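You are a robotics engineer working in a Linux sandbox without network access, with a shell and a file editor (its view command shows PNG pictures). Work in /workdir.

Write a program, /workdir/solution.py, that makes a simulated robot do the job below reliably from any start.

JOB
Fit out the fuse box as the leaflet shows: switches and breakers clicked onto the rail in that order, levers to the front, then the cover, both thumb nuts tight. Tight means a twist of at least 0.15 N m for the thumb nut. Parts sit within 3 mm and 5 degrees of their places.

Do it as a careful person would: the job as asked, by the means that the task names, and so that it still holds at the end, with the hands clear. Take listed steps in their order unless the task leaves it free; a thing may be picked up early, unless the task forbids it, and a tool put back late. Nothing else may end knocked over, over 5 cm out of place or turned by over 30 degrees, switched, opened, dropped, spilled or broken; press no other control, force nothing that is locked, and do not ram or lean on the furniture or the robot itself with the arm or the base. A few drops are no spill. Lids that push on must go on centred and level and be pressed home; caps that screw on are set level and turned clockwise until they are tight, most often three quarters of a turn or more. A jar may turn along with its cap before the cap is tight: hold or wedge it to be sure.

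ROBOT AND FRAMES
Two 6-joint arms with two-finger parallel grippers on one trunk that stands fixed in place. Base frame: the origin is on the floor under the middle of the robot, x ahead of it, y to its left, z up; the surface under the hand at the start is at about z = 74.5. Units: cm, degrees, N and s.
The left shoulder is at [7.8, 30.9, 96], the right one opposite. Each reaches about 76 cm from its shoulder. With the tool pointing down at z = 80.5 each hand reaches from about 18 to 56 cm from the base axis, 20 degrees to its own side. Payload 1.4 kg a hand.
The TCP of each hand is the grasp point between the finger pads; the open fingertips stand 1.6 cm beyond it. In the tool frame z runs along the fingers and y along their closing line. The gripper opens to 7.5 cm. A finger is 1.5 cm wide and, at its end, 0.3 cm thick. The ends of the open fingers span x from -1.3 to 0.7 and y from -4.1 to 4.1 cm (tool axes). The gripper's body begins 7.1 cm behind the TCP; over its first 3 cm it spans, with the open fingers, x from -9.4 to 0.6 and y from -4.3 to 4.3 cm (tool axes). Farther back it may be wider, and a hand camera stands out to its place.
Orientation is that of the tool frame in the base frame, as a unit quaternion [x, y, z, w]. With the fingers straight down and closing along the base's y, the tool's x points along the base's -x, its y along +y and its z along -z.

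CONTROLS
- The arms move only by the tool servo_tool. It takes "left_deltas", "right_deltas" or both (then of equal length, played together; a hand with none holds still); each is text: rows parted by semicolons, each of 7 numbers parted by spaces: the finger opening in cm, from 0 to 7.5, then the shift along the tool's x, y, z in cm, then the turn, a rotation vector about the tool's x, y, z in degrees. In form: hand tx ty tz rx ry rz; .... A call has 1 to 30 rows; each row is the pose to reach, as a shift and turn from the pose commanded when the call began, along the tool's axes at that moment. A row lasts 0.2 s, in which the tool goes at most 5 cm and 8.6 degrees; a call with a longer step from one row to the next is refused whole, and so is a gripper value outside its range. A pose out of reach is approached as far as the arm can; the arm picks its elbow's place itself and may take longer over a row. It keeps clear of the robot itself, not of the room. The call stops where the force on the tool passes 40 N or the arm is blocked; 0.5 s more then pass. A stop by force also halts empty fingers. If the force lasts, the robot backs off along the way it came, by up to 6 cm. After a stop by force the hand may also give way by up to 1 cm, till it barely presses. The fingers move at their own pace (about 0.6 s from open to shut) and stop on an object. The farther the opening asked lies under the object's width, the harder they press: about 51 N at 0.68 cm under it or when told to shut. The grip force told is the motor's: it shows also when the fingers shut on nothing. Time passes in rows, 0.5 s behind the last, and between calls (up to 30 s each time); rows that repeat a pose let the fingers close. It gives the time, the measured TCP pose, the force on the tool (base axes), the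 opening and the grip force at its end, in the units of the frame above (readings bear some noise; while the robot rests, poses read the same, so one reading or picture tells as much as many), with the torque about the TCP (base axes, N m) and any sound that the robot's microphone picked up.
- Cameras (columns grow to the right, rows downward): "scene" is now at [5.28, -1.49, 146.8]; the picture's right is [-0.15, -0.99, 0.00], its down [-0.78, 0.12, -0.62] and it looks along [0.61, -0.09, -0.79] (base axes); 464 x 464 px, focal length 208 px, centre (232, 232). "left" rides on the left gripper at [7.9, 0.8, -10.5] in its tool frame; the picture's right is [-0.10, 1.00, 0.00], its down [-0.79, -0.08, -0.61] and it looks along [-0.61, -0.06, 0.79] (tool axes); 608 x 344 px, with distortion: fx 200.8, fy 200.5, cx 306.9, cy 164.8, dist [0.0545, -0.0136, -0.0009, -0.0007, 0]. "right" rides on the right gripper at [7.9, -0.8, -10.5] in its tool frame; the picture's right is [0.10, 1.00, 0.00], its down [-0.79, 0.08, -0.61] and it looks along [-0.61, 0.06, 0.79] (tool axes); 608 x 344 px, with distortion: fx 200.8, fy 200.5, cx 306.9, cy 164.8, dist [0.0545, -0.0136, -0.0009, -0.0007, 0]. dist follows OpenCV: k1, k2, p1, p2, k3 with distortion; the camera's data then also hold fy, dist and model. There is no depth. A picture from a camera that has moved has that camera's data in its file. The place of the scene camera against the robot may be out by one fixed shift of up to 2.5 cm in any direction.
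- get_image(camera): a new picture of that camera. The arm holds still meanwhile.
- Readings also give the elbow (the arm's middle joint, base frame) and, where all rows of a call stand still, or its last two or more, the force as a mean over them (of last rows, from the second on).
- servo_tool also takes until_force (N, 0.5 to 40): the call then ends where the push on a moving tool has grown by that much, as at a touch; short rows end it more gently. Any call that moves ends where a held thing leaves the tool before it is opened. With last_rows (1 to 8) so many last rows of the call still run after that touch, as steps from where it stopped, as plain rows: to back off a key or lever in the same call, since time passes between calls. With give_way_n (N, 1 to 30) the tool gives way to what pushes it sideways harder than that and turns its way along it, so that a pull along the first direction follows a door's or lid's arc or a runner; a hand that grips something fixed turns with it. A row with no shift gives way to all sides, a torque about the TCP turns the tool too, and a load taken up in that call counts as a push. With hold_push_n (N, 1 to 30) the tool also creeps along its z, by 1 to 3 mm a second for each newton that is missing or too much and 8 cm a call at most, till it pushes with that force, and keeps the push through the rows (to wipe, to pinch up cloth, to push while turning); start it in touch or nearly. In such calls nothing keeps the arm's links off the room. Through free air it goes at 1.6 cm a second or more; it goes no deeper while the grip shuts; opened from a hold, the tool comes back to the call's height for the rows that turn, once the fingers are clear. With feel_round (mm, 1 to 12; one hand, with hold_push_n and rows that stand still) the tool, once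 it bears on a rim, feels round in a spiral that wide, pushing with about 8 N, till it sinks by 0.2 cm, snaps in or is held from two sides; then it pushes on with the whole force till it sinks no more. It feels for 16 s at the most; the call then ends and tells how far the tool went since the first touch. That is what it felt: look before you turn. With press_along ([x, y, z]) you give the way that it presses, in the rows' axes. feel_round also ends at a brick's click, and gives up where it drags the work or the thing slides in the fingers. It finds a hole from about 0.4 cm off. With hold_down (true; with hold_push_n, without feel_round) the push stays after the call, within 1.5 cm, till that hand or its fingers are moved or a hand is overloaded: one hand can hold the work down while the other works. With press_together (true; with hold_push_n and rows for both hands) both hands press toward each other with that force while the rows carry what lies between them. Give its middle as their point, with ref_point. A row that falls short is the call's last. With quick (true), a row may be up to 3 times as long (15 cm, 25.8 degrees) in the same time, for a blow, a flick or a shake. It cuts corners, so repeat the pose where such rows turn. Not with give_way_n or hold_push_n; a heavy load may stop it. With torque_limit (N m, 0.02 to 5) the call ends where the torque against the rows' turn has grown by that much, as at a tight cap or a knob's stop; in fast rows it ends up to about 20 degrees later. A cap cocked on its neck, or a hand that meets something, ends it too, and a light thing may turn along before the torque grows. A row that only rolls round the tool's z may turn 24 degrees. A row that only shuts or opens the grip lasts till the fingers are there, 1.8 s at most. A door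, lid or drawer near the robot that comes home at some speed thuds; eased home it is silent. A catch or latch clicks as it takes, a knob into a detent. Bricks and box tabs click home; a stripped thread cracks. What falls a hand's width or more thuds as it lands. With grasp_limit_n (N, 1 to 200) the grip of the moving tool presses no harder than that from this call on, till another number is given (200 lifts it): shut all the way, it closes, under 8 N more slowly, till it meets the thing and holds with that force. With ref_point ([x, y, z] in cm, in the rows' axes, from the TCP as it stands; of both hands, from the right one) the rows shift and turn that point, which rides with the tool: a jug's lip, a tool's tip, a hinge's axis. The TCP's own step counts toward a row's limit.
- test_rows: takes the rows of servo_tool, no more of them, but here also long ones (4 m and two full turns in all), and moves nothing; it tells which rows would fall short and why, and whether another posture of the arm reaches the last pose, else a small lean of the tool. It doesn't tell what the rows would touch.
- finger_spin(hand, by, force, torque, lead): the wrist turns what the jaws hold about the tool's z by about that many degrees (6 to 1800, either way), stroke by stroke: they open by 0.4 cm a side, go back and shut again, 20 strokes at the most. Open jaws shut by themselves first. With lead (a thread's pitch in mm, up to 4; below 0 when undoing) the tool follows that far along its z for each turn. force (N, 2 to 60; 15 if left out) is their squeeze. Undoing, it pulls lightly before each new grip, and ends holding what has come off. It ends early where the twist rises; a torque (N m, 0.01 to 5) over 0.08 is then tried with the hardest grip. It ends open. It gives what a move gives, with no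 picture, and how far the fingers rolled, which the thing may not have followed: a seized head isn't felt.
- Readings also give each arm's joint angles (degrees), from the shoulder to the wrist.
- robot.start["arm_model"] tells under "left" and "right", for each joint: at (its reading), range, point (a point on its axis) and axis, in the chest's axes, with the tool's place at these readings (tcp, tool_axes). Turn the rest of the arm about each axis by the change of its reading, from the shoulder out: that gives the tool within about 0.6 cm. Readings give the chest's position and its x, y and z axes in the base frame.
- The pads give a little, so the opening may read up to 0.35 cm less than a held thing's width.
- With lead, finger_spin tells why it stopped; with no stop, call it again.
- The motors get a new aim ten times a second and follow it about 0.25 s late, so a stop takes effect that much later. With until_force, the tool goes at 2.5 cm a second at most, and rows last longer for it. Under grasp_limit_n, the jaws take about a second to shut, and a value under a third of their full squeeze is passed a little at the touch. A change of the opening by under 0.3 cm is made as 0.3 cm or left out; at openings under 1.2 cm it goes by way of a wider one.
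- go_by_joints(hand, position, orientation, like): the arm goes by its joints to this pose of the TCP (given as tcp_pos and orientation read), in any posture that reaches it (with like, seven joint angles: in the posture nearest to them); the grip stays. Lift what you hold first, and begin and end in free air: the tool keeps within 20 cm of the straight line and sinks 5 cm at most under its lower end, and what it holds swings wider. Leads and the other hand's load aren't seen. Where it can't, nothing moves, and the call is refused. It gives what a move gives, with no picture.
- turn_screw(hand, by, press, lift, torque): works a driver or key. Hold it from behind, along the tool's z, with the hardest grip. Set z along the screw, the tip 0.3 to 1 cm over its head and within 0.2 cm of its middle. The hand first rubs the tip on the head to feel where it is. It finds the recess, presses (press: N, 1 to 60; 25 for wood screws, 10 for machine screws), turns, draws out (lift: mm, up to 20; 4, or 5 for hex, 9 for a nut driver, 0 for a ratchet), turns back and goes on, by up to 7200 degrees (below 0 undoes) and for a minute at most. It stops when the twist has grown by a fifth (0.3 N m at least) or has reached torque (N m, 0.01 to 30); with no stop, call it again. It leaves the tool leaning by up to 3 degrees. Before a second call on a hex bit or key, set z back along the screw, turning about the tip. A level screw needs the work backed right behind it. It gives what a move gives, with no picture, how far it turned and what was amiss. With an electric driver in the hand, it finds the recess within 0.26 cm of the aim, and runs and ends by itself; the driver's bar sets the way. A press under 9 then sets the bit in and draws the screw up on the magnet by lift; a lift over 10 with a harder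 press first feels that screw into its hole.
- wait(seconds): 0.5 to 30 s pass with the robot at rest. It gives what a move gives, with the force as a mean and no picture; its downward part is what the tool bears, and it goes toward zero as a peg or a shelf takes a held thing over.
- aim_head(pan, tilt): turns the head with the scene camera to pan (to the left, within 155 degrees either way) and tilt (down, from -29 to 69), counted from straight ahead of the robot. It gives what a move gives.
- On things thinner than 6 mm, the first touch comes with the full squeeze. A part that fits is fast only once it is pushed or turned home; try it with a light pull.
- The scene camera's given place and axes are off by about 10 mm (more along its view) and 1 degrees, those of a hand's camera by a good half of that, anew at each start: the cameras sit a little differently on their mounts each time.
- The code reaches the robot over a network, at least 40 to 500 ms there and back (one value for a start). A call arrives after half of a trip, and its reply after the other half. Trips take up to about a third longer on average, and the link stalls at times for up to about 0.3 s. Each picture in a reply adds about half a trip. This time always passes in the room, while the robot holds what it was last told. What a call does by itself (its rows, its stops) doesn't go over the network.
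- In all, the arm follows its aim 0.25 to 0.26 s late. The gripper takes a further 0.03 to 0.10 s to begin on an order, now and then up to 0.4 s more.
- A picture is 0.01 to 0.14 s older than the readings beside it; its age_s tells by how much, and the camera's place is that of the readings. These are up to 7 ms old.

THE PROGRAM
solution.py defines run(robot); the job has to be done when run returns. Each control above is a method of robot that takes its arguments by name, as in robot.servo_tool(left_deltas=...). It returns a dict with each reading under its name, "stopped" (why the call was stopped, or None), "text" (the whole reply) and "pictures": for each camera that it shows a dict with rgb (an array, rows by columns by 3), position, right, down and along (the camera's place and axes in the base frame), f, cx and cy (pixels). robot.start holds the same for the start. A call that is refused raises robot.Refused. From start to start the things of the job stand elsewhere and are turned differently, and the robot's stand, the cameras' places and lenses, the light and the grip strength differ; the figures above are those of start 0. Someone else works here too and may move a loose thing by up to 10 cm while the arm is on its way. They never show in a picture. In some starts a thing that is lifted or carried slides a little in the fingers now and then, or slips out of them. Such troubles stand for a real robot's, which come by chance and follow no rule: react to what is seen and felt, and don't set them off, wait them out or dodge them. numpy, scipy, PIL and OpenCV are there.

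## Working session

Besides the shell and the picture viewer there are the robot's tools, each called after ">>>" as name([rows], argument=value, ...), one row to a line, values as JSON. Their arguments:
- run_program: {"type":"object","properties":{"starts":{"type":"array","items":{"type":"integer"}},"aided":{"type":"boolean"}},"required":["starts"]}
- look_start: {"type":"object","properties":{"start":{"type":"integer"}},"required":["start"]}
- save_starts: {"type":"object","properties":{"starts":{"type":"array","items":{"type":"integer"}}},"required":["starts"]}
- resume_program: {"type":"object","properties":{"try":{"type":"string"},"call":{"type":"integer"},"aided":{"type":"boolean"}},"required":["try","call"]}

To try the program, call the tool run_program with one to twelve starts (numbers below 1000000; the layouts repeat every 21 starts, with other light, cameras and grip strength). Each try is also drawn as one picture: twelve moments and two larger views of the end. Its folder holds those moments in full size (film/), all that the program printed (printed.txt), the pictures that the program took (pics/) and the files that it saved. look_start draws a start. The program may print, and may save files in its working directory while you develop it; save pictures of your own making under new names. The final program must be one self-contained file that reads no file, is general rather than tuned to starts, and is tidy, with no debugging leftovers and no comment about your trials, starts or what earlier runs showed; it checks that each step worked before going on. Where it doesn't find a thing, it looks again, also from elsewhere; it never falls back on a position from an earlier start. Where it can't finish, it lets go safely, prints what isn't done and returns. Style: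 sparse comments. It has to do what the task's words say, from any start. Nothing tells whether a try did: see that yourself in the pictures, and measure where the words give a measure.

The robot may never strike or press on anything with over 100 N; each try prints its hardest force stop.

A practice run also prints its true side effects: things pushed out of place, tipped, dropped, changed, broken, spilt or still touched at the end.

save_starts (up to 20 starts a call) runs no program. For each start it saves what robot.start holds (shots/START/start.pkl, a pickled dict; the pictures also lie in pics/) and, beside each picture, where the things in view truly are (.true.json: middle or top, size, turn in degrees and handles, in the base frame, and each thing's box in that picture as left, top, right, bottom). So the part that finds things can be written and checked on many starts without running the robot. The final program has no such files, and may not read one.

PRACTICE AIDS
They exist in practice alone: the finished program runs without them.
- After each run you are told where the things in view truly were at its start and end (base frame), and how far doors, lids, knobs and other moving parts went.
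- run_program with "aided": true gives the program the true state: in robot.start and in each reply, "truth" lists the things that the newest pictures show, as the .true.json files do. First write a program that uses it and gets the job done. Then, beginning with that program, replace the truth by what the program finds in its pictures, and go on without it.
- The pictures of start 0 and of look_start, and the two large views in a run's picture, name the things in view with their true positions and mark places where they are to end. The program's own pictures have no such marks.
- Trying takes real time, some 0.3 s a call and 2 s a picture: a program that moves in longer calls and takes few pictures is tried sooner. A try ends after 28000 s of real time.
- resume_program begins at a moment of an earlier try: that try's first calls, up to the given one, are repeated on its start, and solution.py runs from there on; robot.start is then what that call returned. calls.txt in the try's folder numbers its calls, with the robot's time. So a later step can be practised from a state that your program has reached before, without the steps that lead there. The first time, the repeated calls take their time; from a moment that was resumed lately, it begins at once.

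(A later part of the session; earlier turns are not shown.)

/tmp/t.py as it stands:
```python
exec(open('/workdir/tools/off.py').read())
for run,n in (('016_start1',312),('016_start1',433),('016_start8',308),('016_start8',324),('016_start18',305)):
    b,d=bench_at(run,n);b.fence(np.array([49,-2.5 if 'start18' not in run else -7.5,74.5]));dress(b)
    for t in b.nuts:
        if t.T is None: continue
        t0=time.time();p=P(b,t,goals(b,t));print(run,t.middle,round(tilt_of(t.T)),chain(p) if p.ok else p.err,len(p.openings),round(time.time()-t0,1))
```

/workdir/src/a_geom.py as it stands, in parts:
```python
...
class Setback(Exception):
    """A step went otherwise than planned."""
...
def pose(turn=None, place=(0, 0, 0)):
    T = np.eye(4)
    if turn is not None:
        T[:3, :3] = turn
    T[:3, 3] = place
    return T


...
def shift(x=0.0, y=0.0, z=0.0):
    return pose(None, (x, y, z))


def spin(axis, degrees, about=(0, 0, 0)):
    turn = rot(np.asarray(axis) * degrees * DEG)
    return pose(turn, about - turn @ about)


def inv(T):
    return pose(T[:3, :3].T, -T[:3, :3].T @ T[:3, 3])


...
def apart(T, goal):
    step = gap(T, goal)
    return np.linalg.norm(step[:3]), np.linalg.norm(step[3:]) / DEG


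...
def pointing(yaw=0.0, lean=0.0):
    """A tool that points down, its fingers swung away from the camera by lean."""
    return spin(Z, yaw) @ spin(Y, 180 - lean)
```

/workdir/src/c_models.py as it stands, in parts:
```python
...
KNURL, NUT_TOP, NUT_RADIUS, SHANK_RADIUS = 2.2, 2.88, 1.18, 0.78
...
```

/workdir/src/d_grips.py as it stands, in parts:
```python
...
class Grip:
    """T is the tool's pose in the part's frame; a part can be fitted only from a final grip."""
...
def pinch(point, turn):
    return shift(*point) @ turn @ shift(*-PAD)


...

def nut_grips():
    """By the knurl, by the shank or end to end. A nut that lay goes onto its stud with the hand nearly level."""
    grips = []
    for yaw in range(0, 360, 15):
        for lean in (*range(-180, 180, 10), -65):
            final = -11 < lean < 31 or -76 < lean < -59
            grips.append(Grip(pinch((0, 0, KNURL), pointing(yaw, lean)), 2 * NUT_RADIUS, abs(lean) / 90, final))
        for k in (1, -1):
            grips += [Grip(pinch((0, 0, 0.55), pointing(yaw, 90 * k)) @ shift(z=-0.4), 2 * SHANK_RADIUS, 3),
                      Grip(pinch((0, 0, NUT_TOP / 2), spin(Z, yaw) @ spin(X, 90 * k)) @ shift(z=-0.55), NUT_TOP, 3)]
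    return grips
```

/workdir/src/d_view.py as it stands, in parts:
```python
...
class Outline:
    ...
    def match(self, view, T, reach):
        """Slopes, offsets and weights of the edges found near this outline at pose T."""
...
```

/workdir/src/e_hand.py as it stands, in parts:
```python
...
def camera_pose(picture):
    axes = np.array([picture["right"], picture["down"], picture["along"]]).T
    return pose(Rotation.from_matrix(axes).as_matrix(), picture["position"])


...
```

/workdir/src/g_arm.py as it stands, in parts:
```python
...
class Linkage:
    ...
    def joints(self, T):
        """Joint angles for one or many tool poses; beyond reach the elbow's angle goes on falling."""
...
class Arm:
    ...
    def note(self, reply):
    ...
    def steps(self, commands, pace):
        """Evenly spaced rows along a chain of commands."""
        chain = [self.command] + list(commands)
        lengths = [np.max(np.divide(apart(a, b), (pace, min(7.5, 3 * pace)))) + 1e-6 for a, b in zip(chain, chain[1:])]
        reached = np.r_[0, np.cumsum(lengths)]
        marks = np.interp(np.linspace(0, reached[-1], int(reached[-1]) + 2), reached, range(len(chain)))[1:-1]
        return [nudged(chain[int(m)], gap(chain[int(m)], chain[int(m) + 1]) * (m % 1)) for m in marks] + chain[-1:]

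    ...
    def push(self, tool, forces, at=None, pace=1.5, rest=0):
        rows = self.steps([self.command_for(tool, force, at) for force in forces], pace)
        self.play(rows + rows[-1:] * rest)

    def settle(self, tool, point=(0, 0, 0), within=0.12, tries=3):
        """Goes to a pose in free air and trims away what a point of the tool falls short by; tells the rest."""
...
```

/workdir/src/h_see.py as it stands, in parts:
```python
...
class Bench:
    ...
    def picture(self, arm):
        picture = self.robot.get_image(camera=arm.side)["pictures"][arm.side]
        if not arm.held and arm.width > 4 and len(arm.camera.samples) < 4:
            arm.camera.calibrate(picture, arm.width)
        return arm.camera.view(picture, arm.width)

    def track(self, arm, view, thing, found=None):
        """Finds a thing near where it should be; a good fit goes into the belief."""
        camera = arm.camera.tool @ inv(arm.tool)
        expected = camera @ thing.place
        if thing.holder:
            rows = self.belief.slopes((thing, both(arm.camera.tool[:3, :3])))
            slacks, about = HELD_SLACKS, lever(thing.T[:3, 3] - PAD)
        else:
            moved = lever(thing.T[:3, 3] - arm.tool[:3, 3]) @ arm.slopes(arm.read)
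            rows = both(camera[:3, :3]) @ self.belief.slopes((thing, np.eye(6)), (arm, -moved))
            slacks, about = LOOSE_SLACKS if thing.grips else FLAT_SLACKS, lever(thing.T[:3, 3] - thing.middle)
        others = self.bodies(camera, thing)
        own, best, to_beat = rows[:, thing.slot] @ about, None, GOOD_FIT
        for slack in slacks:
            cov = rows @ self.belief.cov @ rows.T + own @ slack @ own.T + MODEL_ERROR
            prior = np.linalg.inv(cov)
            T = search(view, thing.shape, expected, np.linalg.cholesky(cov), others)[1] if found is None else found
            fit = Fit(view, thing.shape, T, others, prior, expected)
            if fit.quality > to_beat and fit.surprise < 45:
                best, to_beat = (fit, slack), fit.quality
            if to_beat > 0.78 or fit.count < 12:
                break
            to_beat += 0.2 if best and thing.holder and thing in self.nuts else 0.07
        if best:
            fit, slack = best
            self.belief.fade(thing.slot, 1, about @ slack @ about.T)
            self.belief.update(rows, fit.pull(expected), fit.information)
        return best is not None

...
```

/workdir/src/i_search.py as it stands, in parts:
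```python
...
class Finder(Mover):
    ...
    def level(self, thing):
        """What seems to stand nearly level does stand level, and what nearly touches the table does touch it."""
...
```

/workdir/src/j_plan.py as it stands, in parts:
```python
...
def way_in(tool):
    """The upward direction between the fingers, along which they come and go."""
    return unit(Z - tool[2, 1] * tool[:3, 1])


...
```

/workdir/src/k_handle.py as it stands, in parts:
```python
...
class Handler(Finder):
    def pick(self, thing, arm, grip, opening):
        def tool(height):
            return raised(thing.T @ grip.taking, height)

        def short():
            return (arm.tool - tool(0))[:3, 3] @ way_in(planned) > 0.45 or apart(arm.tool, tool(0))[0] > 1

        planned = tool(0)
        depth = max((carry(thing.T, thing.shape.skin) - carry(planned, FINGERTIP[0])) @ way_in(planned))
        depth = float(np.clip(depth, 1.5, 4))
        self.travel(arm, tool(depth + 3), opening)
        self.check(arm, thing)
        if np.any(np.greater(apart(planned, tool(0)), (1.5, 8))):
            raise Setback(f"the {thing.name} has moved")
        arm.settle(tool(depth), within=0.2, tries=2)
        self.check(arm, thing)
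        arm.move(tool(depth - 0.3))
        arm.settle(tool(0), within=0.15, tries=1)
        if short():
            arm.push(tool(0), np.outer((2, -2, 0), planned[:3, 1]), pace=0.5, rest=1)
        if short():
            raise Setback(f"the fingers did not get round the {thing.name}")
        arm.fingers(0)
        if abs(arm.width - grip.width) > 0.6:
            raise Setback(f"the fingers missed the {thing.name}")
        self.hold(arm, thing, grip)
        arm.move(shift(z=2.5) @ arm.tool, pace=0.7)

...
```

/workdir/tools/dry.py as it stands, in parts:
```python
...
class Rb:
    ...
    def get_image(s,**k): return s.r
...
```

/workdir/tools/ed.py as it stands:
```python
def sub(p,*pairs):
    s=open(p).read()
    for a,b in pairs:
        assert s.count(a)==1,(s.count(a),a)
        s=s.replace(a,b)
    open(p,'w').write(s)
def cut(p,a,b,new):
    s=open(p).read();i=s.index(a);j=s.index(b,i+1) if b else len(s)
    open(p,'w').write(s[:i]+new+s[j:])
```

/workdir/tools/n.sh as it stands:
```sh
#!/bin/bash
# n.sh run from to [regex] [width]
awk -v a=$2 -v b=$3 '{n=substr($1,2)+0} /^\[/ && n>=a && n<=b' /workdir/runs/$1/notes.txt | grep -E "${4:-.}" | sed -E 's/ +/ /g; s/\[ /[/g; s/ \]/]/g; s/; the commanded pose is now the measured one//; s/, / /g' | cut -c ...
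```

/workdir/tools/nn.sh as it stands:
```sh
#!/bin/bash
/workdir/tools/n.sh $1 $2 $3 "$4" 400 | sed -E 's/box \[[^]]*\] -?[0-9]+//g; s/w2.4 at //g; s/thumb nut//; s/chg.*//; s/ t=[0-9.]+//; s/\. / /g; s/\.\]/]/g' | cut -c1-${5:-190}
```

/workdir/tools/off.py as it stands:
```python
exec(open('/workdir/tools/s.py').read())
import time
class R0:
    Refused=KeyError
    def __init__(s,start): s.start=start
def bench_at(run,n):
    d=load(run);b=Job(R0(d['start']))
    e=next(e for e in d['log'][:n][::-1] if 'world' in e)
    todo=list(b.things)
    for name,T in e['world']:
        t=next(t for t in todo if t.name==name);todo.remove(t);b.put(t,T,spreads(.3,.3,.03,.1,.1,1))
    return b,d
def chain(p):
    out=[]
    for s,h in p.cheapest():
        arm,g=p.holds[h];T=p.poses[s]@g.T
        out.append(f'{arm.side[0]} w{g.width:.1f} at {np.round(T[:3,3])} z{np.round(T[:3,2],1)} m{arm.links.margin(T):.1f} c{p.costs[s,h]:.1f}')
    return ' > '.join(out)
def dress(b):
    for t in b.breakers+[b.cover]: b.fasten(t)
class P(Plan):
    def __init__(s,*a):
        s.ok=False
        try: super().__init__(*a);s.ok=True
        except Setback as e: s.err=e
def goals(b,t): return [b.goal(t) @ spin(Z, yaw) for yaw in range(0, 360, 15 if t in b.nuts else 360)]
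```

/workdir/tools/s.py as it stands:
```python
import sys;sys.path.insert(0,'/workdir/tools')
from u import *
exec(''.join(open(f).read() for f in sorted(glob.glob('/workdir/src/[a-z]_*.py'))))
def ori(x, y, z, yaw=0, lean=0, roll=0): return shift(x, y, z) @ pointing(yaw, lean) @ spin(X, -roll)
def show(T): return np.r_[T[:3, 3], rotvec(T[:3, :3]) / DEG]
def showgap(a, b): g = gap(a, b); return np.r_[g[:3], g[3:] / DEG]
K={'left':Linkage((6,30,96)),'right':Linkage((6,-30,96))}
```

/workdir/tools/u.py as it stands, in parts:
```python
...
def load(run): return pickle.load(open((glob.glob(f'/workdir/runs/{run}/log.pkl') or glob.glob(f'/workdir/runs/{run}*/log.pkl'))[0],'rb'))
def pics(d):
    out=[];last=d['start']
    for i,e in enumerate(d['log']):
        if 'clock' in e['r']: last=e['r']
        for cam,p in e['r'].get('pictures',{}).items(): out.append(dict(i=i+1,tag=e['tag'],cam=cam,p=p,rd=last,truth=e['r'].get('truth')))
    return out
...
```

View /workdir/v/a.png

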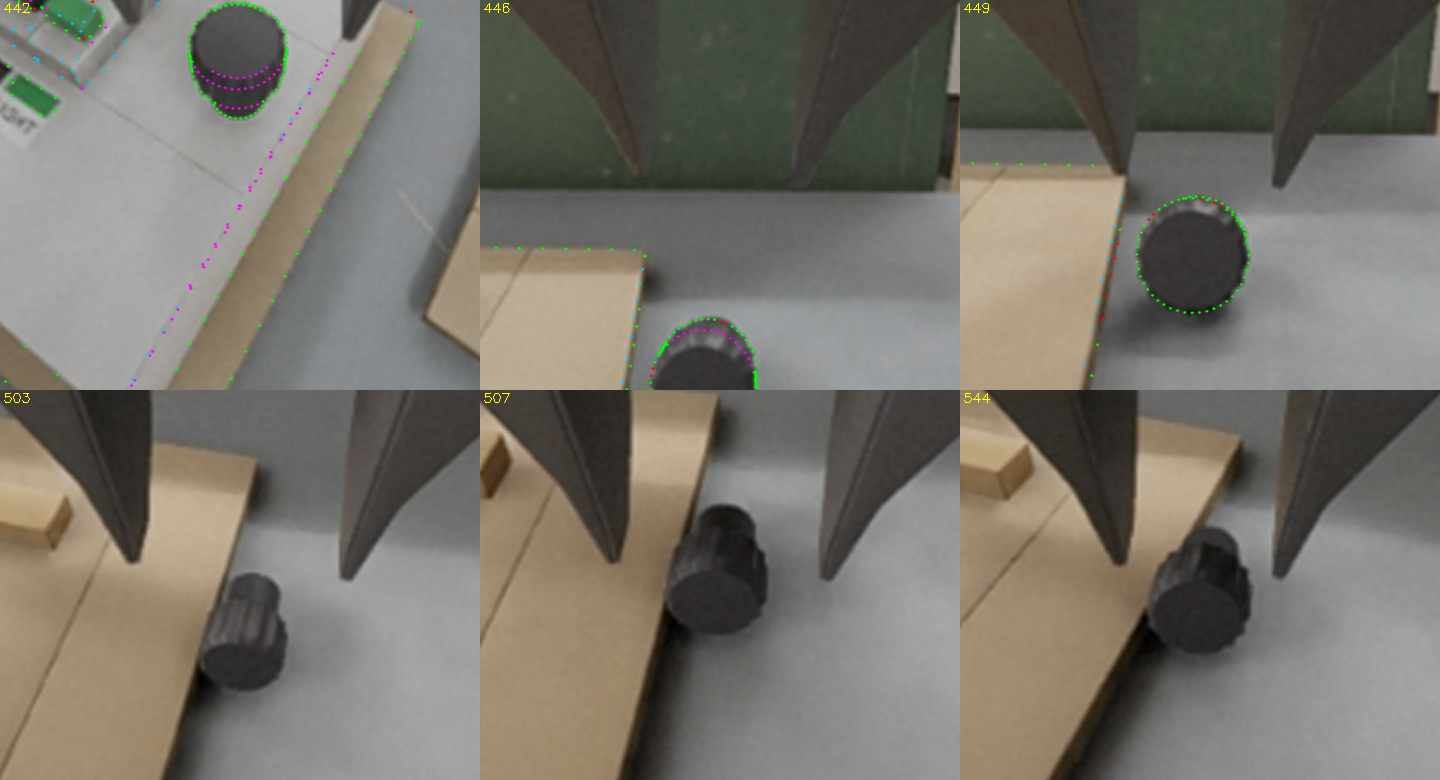

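```bash
cd /workdir; python3 - <<'E'
exec(open('tools/ed.py').read())
sub('src/k_handle.py',("""        def short():
            return (arm.tool - tool(0))[:3, 3] @ way_in(planned) > 0.45 or apart(arm.tool, tool(0))[0] > 1

""",""),("""        arm.settle(tool(0), within=0.15, tries=1)
        if short():
            arm.push(tool(0), np.outer((2, -2, 0), planned[:3, 1]), pace=0.5, rest=1)
        if short():
            raise Setback(f"the fingers did not get round the {thing.name}")
""","""        trim = arm.trim
        if arm.settle(tool(0), within=0.15, tries=1) > 0.35:
            arm.trim = trim  # a finger rests on something
            if arm.settle(tool(0), tries=0) > 0.9:
                raise Setback(f"the fingers did not get round the {thing.name}")
"""))
cut('src/d_grips.py','def nut_grips():',None,'''def nut_grips():
    """By the knurl, by the shank or end to end. A nut that lay goes onto its stud with the hand nearly level."""
    grips, shallow = [], shift(z=-0.4)
    for yaw in range(0, 360, 15):
        for lean in (*range(-180, 180, 10), -65):
            final = -11 < lean < 31 or -76 < lean < -59
            grips.append(Grip(pinch((0, 0, KNURL), pointing(yaw, lean)), 2 * NUT_RADIUS, abs(lean) / 90, final))
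        for k in (1, -1):
            grips += [Grip(pinch((0, 0, KNURL), pointing(yaw, 80 * k)) @ shallow, 2 * NUT_RADIUS, 2),
                      Grip(pinch((0, 0, 0.55), pointing(yaw, 90 * k)) @ shallow, 2 * SHANK_RADIUS, 3),
                      Grip(pinch((0, 0, NUT_TOP / 2), spin(Z, yaw) @ spin(X, 90 * k)) @ shift(z=-0.55), NUT_TOP, 3)]
    return grips
''')
E
for r in 017_start24 017_start32 017_start23; do for n in $(grep SETBACK runs/$r/notes.txt | sed -E 's/\[([0-9]+)\].*/\1/'); do echo "== $r"; tools/n.sh $r $((n-3)) $n "fit|FIT|REL|SETBACK" 220; done; done; python3 /tmp/t.py | cut -c1-150
```

```text
== 017_start24
[141] fit orange part q0.83/61/x0 at [39.08 0.65 76.69 0.25 -0.09 -1.45] chg [0.02 -0. -0.02 0.02 0.18 0.] 0.1s
[141] NOFIT fuse box q0.60/347/x1 q0.60/347/x0 at [39.02 -2.21 74.51 -0.09 0.1 -1.38] chg [0. 0. 0. 0. 0. 0.] 0.3s
[141] SETBACK the fuse box is not where it should be
[141] REL orange part [-0.02 0.16 0.12 0.34 -0.18 -0.07] TRUE [0. 2.8 5.8] yaw 0.0 tilt 1 box [38.6 -2.3] -2
== 017_start32
[46] fit breaker board q0.87/130/x3 at [51.4 34.91 74.49 0.03 0.02 6.] chg [0.1 0.01 0.48 -0.2 0.32 0.1] 0.1s
[46] fit yellow part q0.87/91/x0 at [44.64 42.78 75.59 0.72 1.31 6.66] chg [0.01 -0.05 0.1 0.6 0.4 0.67] 0.0s
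[46] STEP fit_breaker red part
[48] NOFIT breaker board q0.10/10/x8 at [51.41 34.88 74.49 0.01 -0.01 5.98] chg [0. 0. 0. 0. 0. 0.] 0.1s
[48] fit red part q0.72/118/x68 q0.85/120/x19 at [56.65 27.48 74.47 0.52 2.88 5.39] chg [0.22 -1.68 1.18 2.88 0.83 -1.43] 0.2s
[48] REL red part [17.24 23.66 -2.08 0.53 2.87 7.07] TRUE [19.18 30.14 4.8] yaw 7.0 tilt 0 box [38.3 -2.1] -1
[48] SETBACK the red part has moved
== 017_start32
[106] STEP fit_breaker orange part
[108] NOFIT breaker board q0.38/108/x20 q0.39/105/x3 at [51.79 34.55 74.49 0.03 0. 6.06] chg [0. 0. 0. 0. 0. 0.] 0.2s
[108] NOFIT orange part q0.17/145/x8 q0.27/131/x28 at [56.33 43.03 75.43 -0.08 -0.01 5.83] chg [0. 0. 0. 0. 0. 0.] 0.2s
[108] SETBACK the orange part is not where it should be
[108] REL orange part [16.73 42.93 -1.1 -0. -0.02 7.17] TRUE [17.32 45.01 4.8] yaw 7.0 tilt 0 box [38.3 -2.1] -1
== 017_start32
[114] fit breaker board q0.69/79/x3 q0.68/79/x0 at [51.55 34.86 74.49 0.02 0.02 6.56] chg [0.09 0.25 -0.01 -0.22 0.01 -0.05] 0.2s
[114] fit orange part q0.91/158/x0 at [56.47 42.97 75.54 0.28 0.13 6.57] chg [-0. 0. -0. -0. -0.01 -0.] 0.0s
[116] NOFIT breaker board q0.13/68/x10 q0.40/67/x9 at [51.56 34.85 74.49 0.02 0.02 6.57] chg [0. 0. 0. 0. 0. 0.] 0.1s
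[116] fit orange part q0.22/124/x5 q0.87/114/x18 at [54.99 42.37 74.46 -0.71 3.71 5.84] chg [1.82 -0.43 0.66 0.79 3.74 0.55] 0.1s
[116] REL orange part [15.7 42.1 -2.05 -0.65 3.67 6.89] TRUE [17.32 45.01 4.8] yaw 7.0 tilt 0 box [38.3 -2.1] -1
[116] SETBACK the orange part has moved
== 017_start23
[209] NOFIT blue part q0.53/36/x0 q0.53/36/x0 q0.53/36/x0 at [59.1 34.23 77.45 0.52 1.27 -2.55] chg [0. 0. 0. 0. 0. 0.] 0.1s
[209] fit breaker board q0.66/85/x2 q0.67/85/x1 at [53.69 34.5 74.42 0.06 0.03 -3.57] chg [-0.01 0.07 0.08 -0.18 -0.07 -0.13] 0.1s
[209] SETBACK the blue part is not where it should be
[209] REL blue part [21.64 41.26 1.06 0.67 1.22 -3.58] TRUE [21.66 37.43 6.7] yaw -4.0 tilt 0 box [38.3 -3.9] 1
016_start1 [ 37.6  -30.66  76.67] 93 r w2.4 at [ 39. -31.  77.] z[-0.2 -0.  -1. ] m5.6 c16.7 > r w2.4 at [ 28. -35.  76.] z[ 0.  -0.1 -1. ] m4.5 c1.4 
016_start1 [ 37.6  -30.66  76.67] 93 r w2.4 at [ 38. -31.  77.] z[ 0.1  0.  -1. ] m7.7 c16.8 > r w2.4 at [ 31. -24.  76.] z[-0.1  0.2 -1. ] m2.7 c2.3 
016_start1 [ 34.97 -43.    75.73] 75 r w2.4 at [ 35. -42.  77.] z[-0.2 -0.1 -1. ] m6.7 c2.7 > r w2.4 at [ 38. -14.  84.] z[ 0.   0.9 -0.3] m2.6 c2.4 1
016_start8 [ 27.32 -39.94  76.3 ] 86 r w2.4 at [ 28. -39.  77.] z[-0.1 -0.4 -0.9] m6.1 c16.8 > r w2.4 at [ 39. -14.  85.] z[-0.2  0.8 -0.5] m5.8 c1.7 
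016_start8 [ 27.32 -39.94  76.3 ] 86 r w2.4 at [ 28. -39.  77.] z[-0.1 -0.6 -0.8] m8.3 c16.7 > r w2.4 at [28. 24. 77.] z[ 0.1  0.8 -0.6] m5.4 c1.1 > l
016_start8 [ 28.28 -28.04  75.59] 84 r w2.4 at [ 28. -29.  76.] z[ 0.1  0.4 -0.9] m4.4 c2.6 > r w2.4 at [ 39. -14.  85.] z[-0.2  0.8 -0.5] m5.8 c1.7 1
016_start8 [ 27.44 -39.81  76.23] 86 r w2.4 at [ 28. -39.  77.] z[-0.1 -0.4 -0.9] m6.2 c1.1 > r w2.4 at [27. 24. 76.] z[ 0.2  0.4 -0.9] m1.7 c2.4 > l 
016_start18 [ 37.86 -57.08  75.89] 99 r w2.4 at [ 39. -58.  77.] z[-0.1  0.1 -1. ] m2.3 c16.5 > r w2.4 at [ 46. -28.  76.] z[-0.  -0.1 -1. ] m4.4 c1.5
016_start18 [ 37.86 -57.08  75.89] 99 r w2.9 at [ 38. -57.  77.] z[-0.4 -0.3 -0.9] m4.3 c19.9 > r w2.9 at [34. 21. 77.] z[ 0.3  0.4 -0.9] m3.1 c3.5 > 
```

```bash
cd /workdir; tools/n.sh 017_start32 40 135 "fit (red|orange|breaker|fuse)|NOFIT|SETBACK|PLAN" 190 | sed -E 's/ [0-9.]+s$//' | head -64
```

```text
[40] fit fuse box q0.82/491/x1 at [38.72 -1.9 74.5 -0. 0. -1.89] chg [0.06 0.06 0.43 -1.21 3.13 -0.26]
[42] fit breaker board q0.65/171/x0 q0.65/171/x0 at [51.32 34.68 74.5 0.01 -0. 5.89] chg [-0.25 0.16 0.03 -0.23 0.06 1.37]
[44] NOFIT breaker board q0.54/160/x2 q0.54/161/x0 at [51.32 34.68 74.5 0.01 -0. 5.89] chg [0. 0. 0. 0. 0. 0.]
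[44] fit red part q0.90/130/x0 at [57.91 28.01 75.52 -0.45 0.67 5.53] chg [0.04 -0.01 -0.05 0.25 0.12 0.22]
[44] fit orange part q0.85/98/x0 at [56.37 43.05 75.5 -0.16 0.33 6.03] chg [0.01 -0.02 0.02 0.3 0.21 0.11]
[44] fit breaker board q0.71/106/x2 q0.71/106/x0 at [51.33 34.88 74.5 0.02 0.01 6.09] chg [-0.15 0.19 0.01 -0.19 -0.02 -0.28]
[46] fit breaker board q0.87/130/x3 at [51.4 34.91 74.49 0.03 0.02 6.] chg [0.1 0.01 0.48 -0.2 0.32 0.1]
[46] PLAN red part l w4.5 at [58. 28. 82.] z[0. -0.5 -0.9] m1.2 c2.8 > l w4.5 at [39. 5. 83.] z[-0. -0.5 -0.9] m6.6 c0.9 2
[48] NOFIT breaker board q0.10/10/x8 at [51.41 34.88 74.49 0.01 -0.01 5.98] chg [0. 0. 0. 0. 0. 0.]
[48] fit red part q0.72/118/x68 q0.85/120/x19 at [56.65 27.48 74.47 0.52 2.88 5.39] chg [0.22 -1.68 1.18 2.88 0.83 -1.43]
[48] SETBACK the red part has moved
[52] NOFIT breaker board q0.49/61/x12 q0.50/61/x1 at [51.41 34.86 74.49 0.02 -0.01 5.47] chg [0. 0. 0. 0. 0. 0.]
[52] NOFIT breaker board q0.49/61/x12 q0.50/61/x1 at [51.41 34.86 74.49 0.02 -0.01 5.47] chg [0. 0. 0. 0. 0. 0.]
[54] fit breaker board q0.79/58/x2 at [51.46 34.89 74.49 0.02 -0.01 5.93] chg [-0.31 -0.06 0.03 0. -0.18 -0.11]
[54] fit red part q0.92/127/x0 at [58.01 27.99 75.56 -0.41 0.43 5.85] chg [-0. 0.01 0.02 -0.05 0.03 -0.01]
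[54] PLAN red part l w3.5 at [58. 28. 81.] z[0.3 0. -1.] m2.3 c0.4 > l w3.5 at [31. 38. 80.] z[0.2 0.1 -1.] m7.1 c0.4 > l w4.5 at [31. 38. 81.] z[0.1 -0.2 -1.] m7.8 c0.3 > l w4.5 at [39. 4. 
[56] fit breaker board q0.47/35/x14 q0.70/36/x2 at [50.11 34.83 74.49 0.02 -0.02 6.4] chg [1.34 0.08 -0.4 -0.15 0.08 -0.47]
[56] fit red part q0.74/109/x40 q0.93/108/x5 at [57.22 27.88 74.96 -0.15 2.23 5.64] chg [1.02 -0.04 0.36 0.03 2.12 0.32]
[60] NOFIT breaker board q0.44/44/x12 q0.53/43/x4 at [50.18 34.83 74.49 0.02 -0.02 6.39] chg [0. 0. 0. 0. 0. 0.]
[60] fit red part q0.32/111/x0 q0.87/114/x15 at [58.74 27.85 75.9 -0.21 0.12 6.05] chg [-1.7 -0.18 -0.63 0.08 -2.11 -0.46]
[66] fit red part q0.83/77/x0 at [58.94 27.86 78.65 -0.12 -0.6 5.67] chg [0.09 0.01 0.18 -0.02 0.32 0.36]
[66] fit breaker board q0.31/40/x4 q0.87/30/x7 at [52.48 34.76 74.49 0.02 -0.03 6.02] chg [-2.22 -0.31 0.54 0.1 -0.13 0.33]
[66] PLAN red part l w3.5 at [34. 23. 80.] z[0.3 -0. -1.] m8.7 c0.1 > l w4.5 at [34. 23. 81.] z[0. -0.2 -1.] m8.6 c0.2 > l w4.5 at [39. 4. 83.] z[-0. -0.2 -1.] m5.5 c0.2 5
[70] fit red part q0.78/68/x4 q0.82/68/x0 at [33.98 22.74 77.2 -0.17 -0.49 -0.1] chg [0.1 -0. 0.27 -0.04 -0.74 -0.]
[70] fit breaker board q0.90/74/x12 at [51.99 34.65 74.49 0.02 -0.01 5.96] chg [0.9 -0.1 -0.17 0.09 0.22 0.23]
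[76] fit red part q0.90/98/x0 at [33.68 22.86 74.5 0.19 0.33 0.48] chg [0. 0.05 -0.03 -0.22 -0.11 -0.51]
[76] PLAN red part l w4.5 at [34. 23. 81.] z[-0. -0.2 -1.] m8.6 c0.2 > l w4.5 at [39. 4. 83.] z[-0. -0.2 -1.] m5.5 c0.2 2
[80] fit breaker board q0.82/27/x6 at [51.81 34.5 74.49 0.02 -0. 6.16] chg [-0.38 -0.33 0.19 0.23 -0.24 -0.08]
[80] fit red part q0.89/121/x1 at [33.71 22.79 74.49 -0.01 0.15 0.23] chg [-0.13 0.07 0.04 0.14 -0.08 0.25]
[82] NOFIT breaker board q0.60/20/x0 q0.60/20/x0 at [51.79 34.54 74.49 0.02 -0. 6.12] chg [0. 0. 0. 0. 0. 0.]
[82] fit red part q0.84/116/x0 at [33.73 22.74 74.48 -0.01 0.13 0.13] chg [-0.07 0.04 0.04 -0.03 0.02 0.11]
[88] fit red part q0.89/88/x0 at [33.44 22.84 76.52 -0.27 0.6 0.31] chg [-0.09 0. 0.05 -0. -0.42 0.22]
[88] NOFIT breaker board q0.60/20/x0 q0.60/20/x0 at [51.78 34.54 74.49 0.02 -0. 6.13] chg [0. 0. 0. 0. 0. 0.]
[88] PLAN red part l w4.5 at [39. 4. 83.] z[-0. -0.2 -1.] m5.4 c0.2 1
[92] fit red part q0.86/90/x0 at [38.48 3.21 84.64 -0.38 0.12 -1.4] chg [0.01 -0.01 0.02 0.09 0.13 0.02]
[92] fit fuse box q0.89/175/x2 at [38.43 -2.21 74.52 -0.06 0. -1.26] chg [-0.23 -0.02 -0.04 0.14 -0.29 0.09]
[96] fit red part q0.83/92/x0 at [38.61 3.56 80.06 -0.02 -0.03 -1.08] chg [0.03 0.01 -0.01 -0.08 0.3 0.03]
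[96] fit fuse box q0.82/218/x1 at [38.49 -2.24 74.52 -0.07 0.01 -1.24] chg [-0.04 0.08 -0.01 0.05 -0.16 -0.06]
[101] fit red part q0.90/85/x0 at [38.71 4.23 76.69 0.3 -0.2 -0.99] chg [0.06 0. 0.02 -0.05 0.6 -0.02]
[101] fit fuse box q0.79/262/x1 at [38.54 -2.21 74.52 -0.07 0. -1.34] chg [0.04 0.07 0.02 0.01 -0.04 0.11]
[106] PLAN orange part l w4.5 at [56. 43. 82.] z[0. -0. -1.] m1.1 c2.5 > l w4.5 at [39. 1. 83.] z[-0. -0. -1.] m3.5 c0.5 2
[108] NOFIT breaker board q0.38/108/x20 q0.39/105/x3 at [51.79 34.55 74.49 0.03 0. 6.06] chg [0. 0. 0. 0. 0. 0.]
[108] NOFIT orange part q0.17/145/x8 q0.27/131/x28 at [56.33 43.03 75.43 -0.08 -0.01 5.83] chg [0. 0. 0. 0. 0. 0.]
[108] SETBACK the orange part is not where it should be
[112] fit breaker board q0.82/88/x11 at [51.65 34.8 74.49 0.02 0.02 6.43] chg [0.56 0.36 0.02 -0.28 0.38 -0.04]
[114] fit breaker board q0.69/79/x3 q0.68/79/x0 at [51.55 34.86 74.49 0.02 0.02 6.56] chg [0.09 0.25 -0.01 -0.22 0.01 -0.05]
[114] fit orange part q0.91/158/x0 at [56.47 42.97 75.54 0.28 0.13 6.57] chg [-0. 0. -0. -0. -0.01 -0.]
[114] PLAN orange part l w3.5 at [56. 43. 81.] z[0.3 0. -1.] m2.3 c0.4 > l w3.5 at [31. 29. 80.] z[0.3 0. -1.] m6.4 c0.4 > l w4.5 at [31. 29. 81.] z[0. -0.2 -1.] m7.9 c0.3 > l w4.5 at [39. 1
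[116] NOFIT breaker board q0.13/68/x10 q0.40/67/x9 at [51.56 34.85 74.49 0.02 0.02 6.57] chg [0. 0. 0. 0. 0. 0.]
[116] fit orange part q0.22/124/x5 q0.87/114/x18 at [54.99 42.37 74.46 -0.71 3.71 5.84] chg [1.82 -0.43 0.66 0.79 3.74 0.55]
[116] SETBACK the orange part has moved
[120] fit breaker board q0.86/102/x3 at [51.62 34.87 74.49 0.02 0.02 6.29] chg [-0.17 0.12 -0.01 0.03 -0.13 0.34]
[122] fit breaker board q0.65/77/x5 q0.46/76/x0 at [51.49 34.89 74.48 0.01 0.03 6.44] chg [0.21 0.22 0. -0.27 0.11 -0.12]
[122] fit orange part q0.90/158/x0 at [56.43 42.97 75.49 0.21 0.31 6.72] chg [-0. 0. 0.02 -0. 0.03 -0.01]
[122] PLAN orange part l w3.5 at [56. 43. 81.] z[0.5 0.1 -0.9] m5.0 c1.4 > l w3.5 at [31. 41. 80.] z[0.4 0.3 -0.9] m4.0 c0.6 > l w4.5 at [31. 41. 81.] z[0.1 -0.2 -1.] m8.9 c0.2 > l w4.5 at [
[124] fit breaker board q0.79/61/x4 at [51.48 34.79 74.48 0.02 0.03 6.32] chg [0.15 -0.15 0.04 -0.02 0.1 0.13]
[124] fit orange part q0.93/104/x1 at [56.38 42.89 75.62 0.11 0.27 6.6] chg [0.01 -0.04 -0.16 -0.06 0.24 0.06]
[127] fit breaker board q0.64/63/x2 q0.65/63/x1 at [51.51 34.72 74.48 0.01 0.02 6.33] chg [0.04 -0.09 0.05 -0.08 0.02 0.02]
[127] fit orange part q0.76/114/x0 q0.86/114/x0 at [56.41 42.78 75.54 -0.19 0.75 5.78] chg [0.03 -0.11 0.08 0.64 0.5 0.59]
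[132] fit orange part q0.82/59/x0 at [56.08 42.8 77.16 -0.1 1.3 6.2] chg [-0.01 -0.01 0.03 0.05 -0.39 -0.09]
[132] fit breaker board q0.76/58/x2 q0.77/58/x0 at [51.59 34.77 74.48 0.01 0.02 6.42] chg [-0.12 0.07 0.12 -0.14 -0.14 -0.09]
[132] PLAN orange part l w3.5 at [31. 41. 80.] z[0.4 0.3 -0.9] m4.1 c0.3 > l w4.5 at [31. 41. 81.] z[0.1 -0.2 -1.] m8.9 c0.2 > l w4.5 at [38. 1. 83.] z[-0. -0.2 -1.] m4.8 c0.2 7
```

```bash
cd /workdir; python3 tools/o.py 017_start32 1.4 2 48 108 114 116
```

```text
(no output)
```

View /workdir/v/a.png

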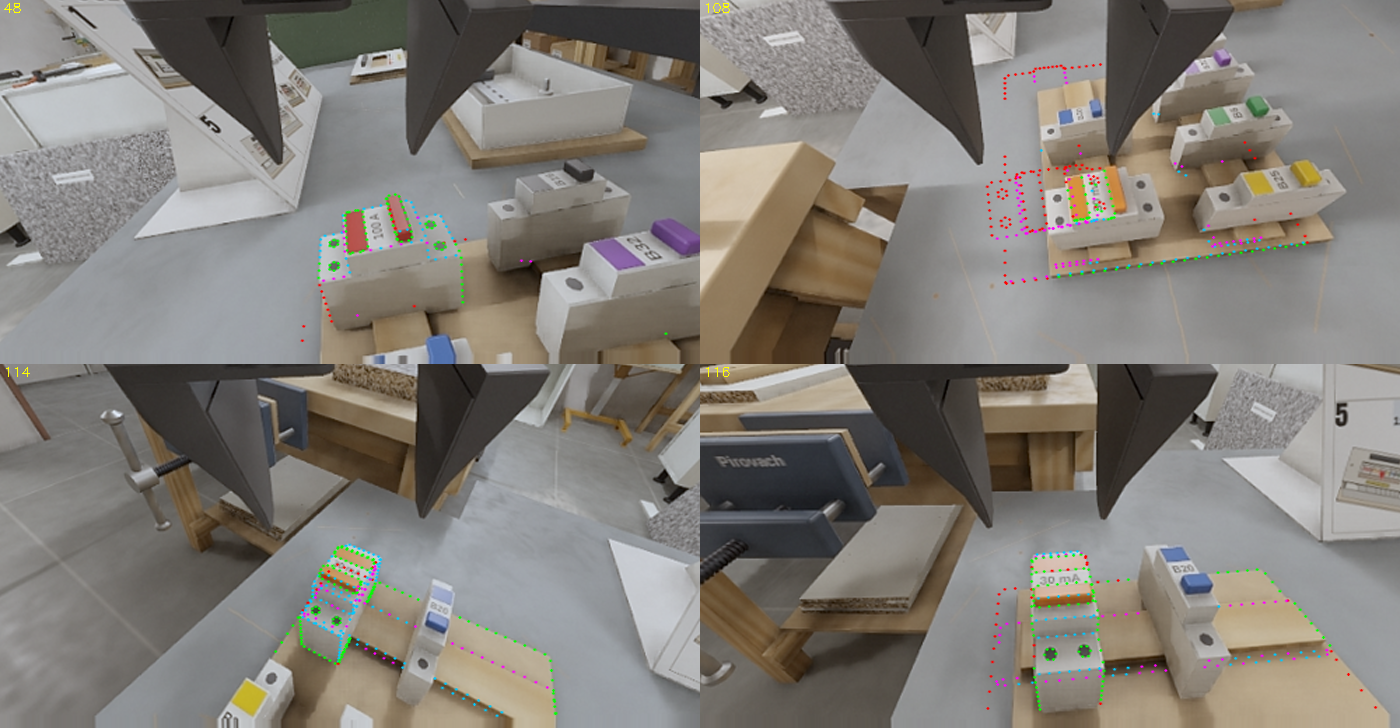

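```bash
cd /workdir; python3 - <<'E'
exec(open('tools/s.py').read())
d=load('017_start32')
for n in (46,48,54,56,60,66,108,114,116,124,127):
    e=d['log'][n-2];r=e['r'];e2=d['log'][n-1]
    print(n,r['left_joint angles'],K['left'].joints(e['read']).round(1),'cmd',K['left'].joints(e['cmd']).round(0),'err',showgap(e2['read'],e2['tool']).round(1), 'age',e2['r']['pictures']['left'].get('age_s'))
    p=e2['r']['pictures']['left']; print('      cam vs read',showgap(inv(camera_pose(d['start']['pictures']['left']))@pose(Rotation.from_quat(d['start']['left_orientation']).as_matrix(),d['start']['left_tcp_pos']),inv(camera_pose(p))@e['read']).round(2))
print(d['log'][47]['r'].keys(), d['log'][47]['r']['text'][:300])
E
```

```text
46 [-16.0, 8.3, 0.0, 110.3, 40.2, 89.9, -7.4] [ 15.9   8.3 110.3  40.2  -0.   -7.4] cmd [ 16.   8. 110.  40.  -0.  -8.] err [-0.4  0.4  0.8  1.6 -2.9  0.8] age 0.016
      cam vs read [0.02 0.   0.04 0.03 0.09 0.09]
48 [-2.6, 64.0, 0.0, 30.8, 81.4, 61.5, -86.3] [  2.6  64.1  30.6  81.5 -28.6 -86.4] cmd [  2.  64.  31.  81. -29. -87.] err [-0.   0.3  0.4  0.8 -3.1 -0.1] age 0.021
      cam vs read [-0.2  -0.12  0.21 -0.07 -0.22 -0.61]
54 [0.2, 53.3, 0.0, 38.8, 76.4, 88.5, 29.0] [-0.2 53.4 38.6 76.6 -1.5 29. ] cmd [-0. 53. 40. 76. -2. 29.] err [-0.3  0.2  0.3  0.9 -3.1  0.4] age 0.016
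      cam vs read [ 0.01 -0.01 -0.01  0.12  0.08 -0.13]
56 [2.0, 65.4, 0.0, 26.5, 73.6, 91.2, 8.1] [-2.  65.3 26.6 73.5  1.2  8. ] cmd [-2. 66. 27. 73.  1.  8.] err [-0.2  0.1  0.5  0.8 -3.3  0.4] age 0.02
      cam vs read [-0.18  0.37 -0.09 -0.72  0.18 -0.03]
60 [2.2, 71.2, 0.0, 26.1, 74.0, 91.0, 7.8] [-2.2 71.1 26.3 73.8  1.   7.7] cmd [-2. 71. 25. 74.  1.  8.] err [-0.2  0.1  0.3  0.8 -3.3  0.3] age 0.02
      cam vs read [ 0.    0.23 -0.02 -0.42  0.01  0.  ]
66 [2.2, 71.9, 0.0, 23.5, 72.8, 90.9, 7.7] [-2.2 71.7 23.8 72.6  0.9  7.8] cmd [-2. 70. 26. 71.  1.  8.] err [-0.3  0.1  0.3  0.8 -3.2  0.3] age 0.04
      cam vs read [-0.03  0.   -0.01  0.03  0.1  -0.13]
108 [-9.5, 69.5, 0.0, 21.7, 88.1, 88.5, -93.7] [  9.5  69.9  20.8  88.6  -1.5 -93.7] cmd [ 10.  67.  27.  85.  -1. -94.] err [-0.4  0.5  0.3  1.8 -2.7  0.3] age 0.043
      cam vs read [ 0.32  0.41 -0.27  0.18  0.71  0.54]
114 [-15.6, 53.3, 0.0, 38.9, 76.1, 88.7, 20.7] [15.6 53.3 38.9 76.1 -1.3 20.6] cmd [16. 53. 40. 76. -1. 21.] err [-0.4  0.3  0.3  1.6 -2.9  0.9] age 0.031
      cam vs read [ 0.06  0.05 -0.01 -0.07  0.05 -0.07]
116 [-14.4, 67.1, 0.0, 25.3, 75.2, 87.4, -8.0] [14.4 67.6 24.3 75.8 -2.5 -8. ] cmd [14. 66. 26. 74. -3. -8.] err [-0.5  0.3  0.2  1.6 -2.7  0.9] age 0.022
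      cam vs read [-0.12 -0.79  0.04  1.63 -0.09 -0.28]
124 [-15.1, 44.3, 0.0, 70.3, 38.8, 85.5, -7.5] [15.  44.3 70.3 38.8 -4.4 -7.5] cmd [15. 44. 70. 39. -5. -8.] err [-0.4  0.5  0.6  1.2 -2.7  1. ] age 0.029
      cam vs read [ 0.08  0.05 -0.    0.03  0.16 -0.02]
127 [-14.7, 45.4, 0.0, 74.7, 33.3, 85.5, -7.5] [14.7 45.4 74.7 33.3 -4.5 -7.6] cmd [15. 45. 75. 33. -5. -8.] err [-0.4  0.5  0.7  1.2 -2.7  1. ] age 0.023
      cam vs read [ 0.02  0.02  0.03  0.05  0.04 -0.03]
dict_keys(['stopped', 'text', 'taken', 'truth', 'pictures']) taken
```

```bash
cd /workdir; python3 - <<'E'
exec(open('tools/s.py').read())
for run in ('017_start32','017_start24','017_start25'):
    d=load(run);S=d['start'];out=[]
    nom={s:inv(camera_pose(S['pictures'][s]))@pose(Rotation.from_quat(S[s+'_orientation']).as_matrix(),S[s+'_tcp_pos']) for s in ('left','right')}
    for p in pics(d):
        s=p['cam']
        if s=='scene':continue
        r=p['rd'];read=pose(Rotation.from_quat(r[s+'_orientation']).as_matrix(),r[s+'_tcp_pos'])
        out.append((p['i'],*apart(camera_pose(p['p'])@nom[s],read),r[s+'_joint angles'][3]))
    o=np.array(out);print(run,len(o),np.percentile(o[:,1],(25,50,75,90,100)),np.percentile(o[:,2],(25,50,75,90,100)))
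    print(' '.join(f'{int(a)}:{b:.2f}/{c:.1f}/e{e:.0f}' for a,b,c,e in o[o[:,1]>0.15]))
E
```

```text
017_start32 123 [0.05 0.08 0.11 0.15 0.8 ] [0.11 0.15 0.18 0.23 1.65]
10:0.17/0.3/e54 48:0.31/0.7/e31 56:0.42/0.7/e26 60:0.23/0.4/e26 108:0.58/0.9/e22 112:0.20/0.4/e24 116:0.80/1.7/e25 235:0.29/0.5/e26 263:0.22/0.1/e80 326:0.17/0.2/e54 442:0.15/0.1/e106 453:0.19/0.1/e106
017_start24 125 [0.06 0.08 0.1  0.14 0.24] [0.11 0.16 0.22 0.26 0.57]
8:0.17/0.3/e49 96:0.24/0.4/e47 344:0.17/0.2/e40 357:0.15/0.1/e42 484:0.23/0.3/e100
017_start25 105 [0.05 0.06 0.08 0.12 0.18] [0.08 0.1  0.14 0.16 0.22]
357:0.18/0.1/e104 392:0.16/0.1/e93
```

```bash
cd /workdir; python3 - <<'E'
import re,glob,numpy as np
np.set_printoptions(precision=2,suppress=True)
for f in sorted(glob.glob('runs/01[5-7]_*/notes.txt')):
    Q={}
    for l in open(f):
        m=re.match(r'\[(\d+)\] +(fit|NOFIT) (.*?) (q.*?) at',l)
        if m:
            q=max((float(a),int(b)) for a,b in re.findall(r'q([\d.]+)/(\d+)',m[4]))
            k='part' if 'part' in m[3] else m[3]
            Q.setdefault(k,[]).append(q[0])
    print(f[5:17],*[f'{k}:{np.percentile(Q[k],(0,5,50))}' for k in ('fuse box','part','cover','thumb nut') if k in Q])
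E
python3 tools/o.py 017_start24 2.5 1 141
```

```text
015_start11/ fuse box:[0.72 0.76 0.84] part:[0.15 0.71 0.89] cover:[0.87 0.88 0.94] thumb nut:[0.88 0.9  0.96]
015_start14/ fuse box:[0.67 0.7  0.8 ] part:[0.67 0.73 0.85] cover:[0.89 0.91 0.93] thumb nut:[0.67 0.77 0.93]
015_start2/n fuse box:[0.63 0.71 0.81] part:[0.67 0.73 0.82] cover:[0.94 0.94 0.96] thumb nut:[0.69 0.83 0.95]
016_start1/n fuse box:[0.72 0.74 0.84] part:[0.76 0.81 0.87] cover:[0.89 0.89 0.94] thumb nut:[0.1  0.72 0.93]
016_start18/ fuse box:[0.   0.73 0.83] part:[0.62 0.72 0.85] cover:[0.9  0.9  0.95] thumb nut:[0.81 0.85 0.93]
016_start5/n fuse box:[0.68 0.7  0.78] part:[0.66 0.75 0.86] cover:[0.9  0.9  0.93] thumb nut:[0.89 0.91 0.94]
016_start8/n fuse box:[0.72 0.74 0.84] part:[0.74 0.8  0.85] cover:[0.89 0.9  0.94] thumb nut:[0.55 0.67 0.9 ]
017_start22/ fuse box:[0.72 0.74 0.81] part:[0.77 0.81 0.87] cover:[0.91 0.91 0.94] thumb nut:[0.67 0.73 0.91]
017_start23/ fuse box:[0.62 0.73 0.81] part:[0.53 0.72 0.84] cover:[0.88 0.89 0.92] thumb nut:[0.75 0.79 0.96]
017_start24/ fuse box:[0.6  0.7  0.81] part:[0.61 0.7  0.79] cover:[0.92 0.93 0.96] thumb nut:[0.73 0.87 0.95]
017_start25/ fuse box:[0.65 0.7  0.81] part:[0.71 0.74 0.84] cover:[0.86 0.86 0.92] thumb nut:[0.68 0.85 0.95]
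017_start32/ fuse box:[0.71 0.75 0.85] part:[0.27 0.77 0.87] cover:[0.84 0.88 0.94] thumb nut:[0.86 0.87 0.96]
017_start8/n fuse box:[0.71 0.74 0.83] part:[0.72 0.79 0.85] cover:[0.88 0.88 0.94] thumb nut:[0.75 0.81 0.95]
```

View /workdir/v/a.png

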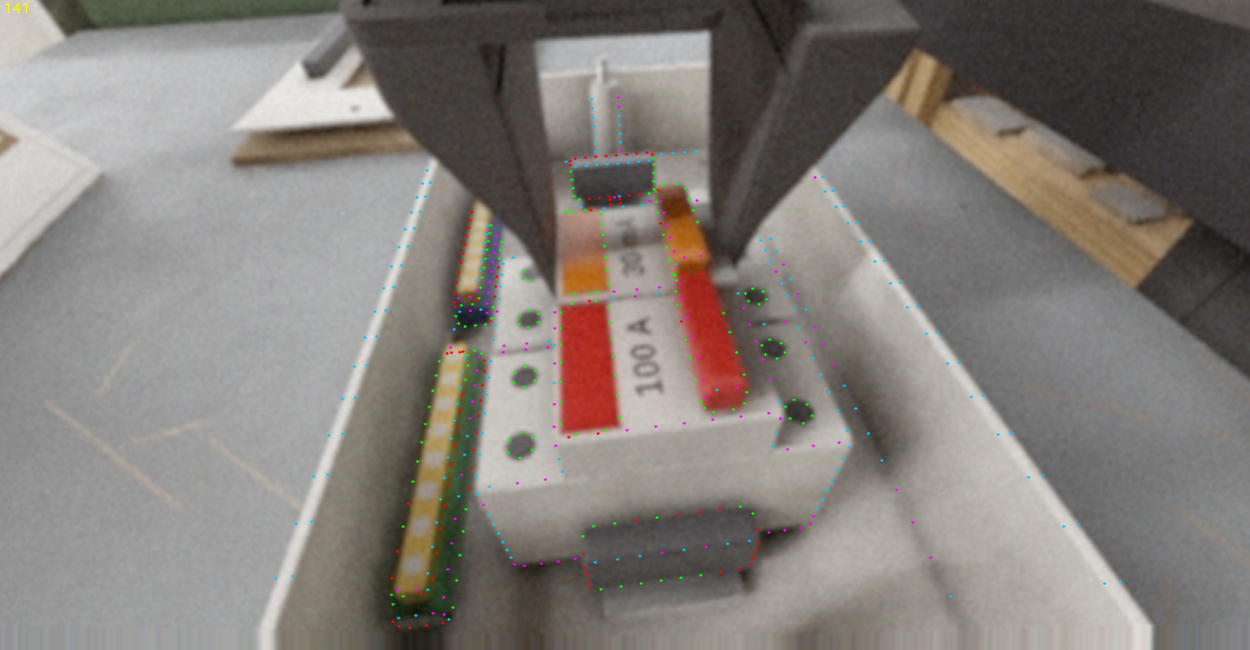

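```bash
cd /workdir; python3 - <<'E'
exec(open('tools/ed.py').read())
sub('src/h_see.py',("""        picture = self.robot.get_image(camera=arm.side)["pictures"][arm.side]
""","""        for _ in range(5):
            picture = self.robot.get_image(camera=arm.side)["pictures"][arm.side]
            if apart(camera_pose(picture) @ arm.camera.nominal, arm.read)[1] < 0.33:
                break
            arm.note(self.robot.wait(seconds=1))  # the arm still swings
"""),("""            if fit.quality > to_beat and fit.surprise < 45:
""","""            credit = 0.1 if best is None and found is None and fit.surprise < 5 and slack is slacks[0] else 0
            if fit.quality + credit > to_beat and fit.surprise < 45:
"""))
sub('src/g_arm.py',('''"""Evenly spaced rows along a chain of commands."""''','''"""Evenly spaced rows along a chain of commands; long moves ease out."""'''),
("""        marks = np.interp(np.linspace(0, reached[-1], int(reached[-1]) + 2), reached, range(len(chain)))[1:-1]
""","""        strides = np.cumsum([1] * (int(reached[-1]) + 1) + [0.7, 0.45, 0.2] * int(reached[-1] > 3 and pace >= 2))
        marks = np.interp(strides[:-1] / strides[-1], reached / reached[-1], range(len(chain)))
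"""))
E
sed -n '/def track/,/return best is not/p' src/h_see.py | tail -20; tools/nn.sh 017_start22 130 200 "STEP|PLAN|SETBACK|RANK" 200 | head
```

```text
            rows = both(camera[:3, :3]) @ self.belief.slopes((thing, np.eye(6)), (arm, -moved))
            slacks, about = LOOSE_SLACKS if thing.grips else FLAT_SLACKS, lever(thing.T[:3, 3] - thing.middle)
        others = self.bodies(camera, thing)
        own, best, to_beat = rows[:, thing.slot] @ about, None, GOOD_FIT
        for slack in slacks:
            cov = rows @ self.belief.cov @ rows.T + own @ slack @ own.T + MODEL_ERROR
            prior = np.linalg.inv(cov)
            T = search(view, thing.shape, expected, np.linalg.cholesky(cov), others)[1] if found is None else found
            fit = Fit(view, thing.shape, T, others, prior, expected)
            credit = 0.1 if best is None and found is None and fit.surprise < 5 and slack is slacks[0] else 0
            if fit.quality + credit > to_beat and fit.surprise < 45:
                best, to_beat = (fit, slack), fit.quality
            if to_beat > 0.78 or fit.count < 12:
                break
            to_beat += 0.2 if best and thing.holder and thing in self.nuts else 0.07
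        if best:
            fit, slack = best
            self.belief.fade(thing.slot, 1, about @ slack @ about.T)
            self.belief.update(rows, fit.pull(expected), fit.information)
        return best is not None
[140] STEP fit_breaker yellow part
[140] PLAN yellow part l w4.5 at [40 53 82] z[0 0.2 -1] m5.5 c0.2 > l w4.5 at [28 39 81] z[-0.1 0.2 -1] m2.6 c0.3 > l w4.5 at [28 39 81] z[0.1 -0.2 -1] m7.2 c0.4 > l w4.5 at [38 -4 83] z[-0 -0.2 -1] m
[150] PLAN yellow part l w4.5 at [28 39 81] z[-0.1 0.1 -1] m2.9 c0.3 > l w4.5 at [28 39 81] z[0.1 -0.2 -1] m7.2 c0.4 > l w4.5 at [39 -4 83] z[-0 -0.2 -1] m3.8 c0.4 5 0.4s
[161] PLAN yellow part l w4.5 at [28 39 81] z[0.1 -0.2 -1] m7.0 c0.4 > l w4.5 at [38 -4 83] z[-0 -0.2 -1] m3.7 c0.4 4 0.4s
[173] PLAN yellow part l w4.5 at [38 -4 83] z[-0 -0.2 -1] m3.8 c0.2 1 0.4s
[193] STEP fit_breaker blue part
[193] PLAN blue part l w4.5 at [52 44 82] z[-0 -0.2 -1] m2.2 c0.5 > l w4.5 at [38 -5 83] z[-0 -0.2 -1] m3.2 c0.4 4 0.4s
```

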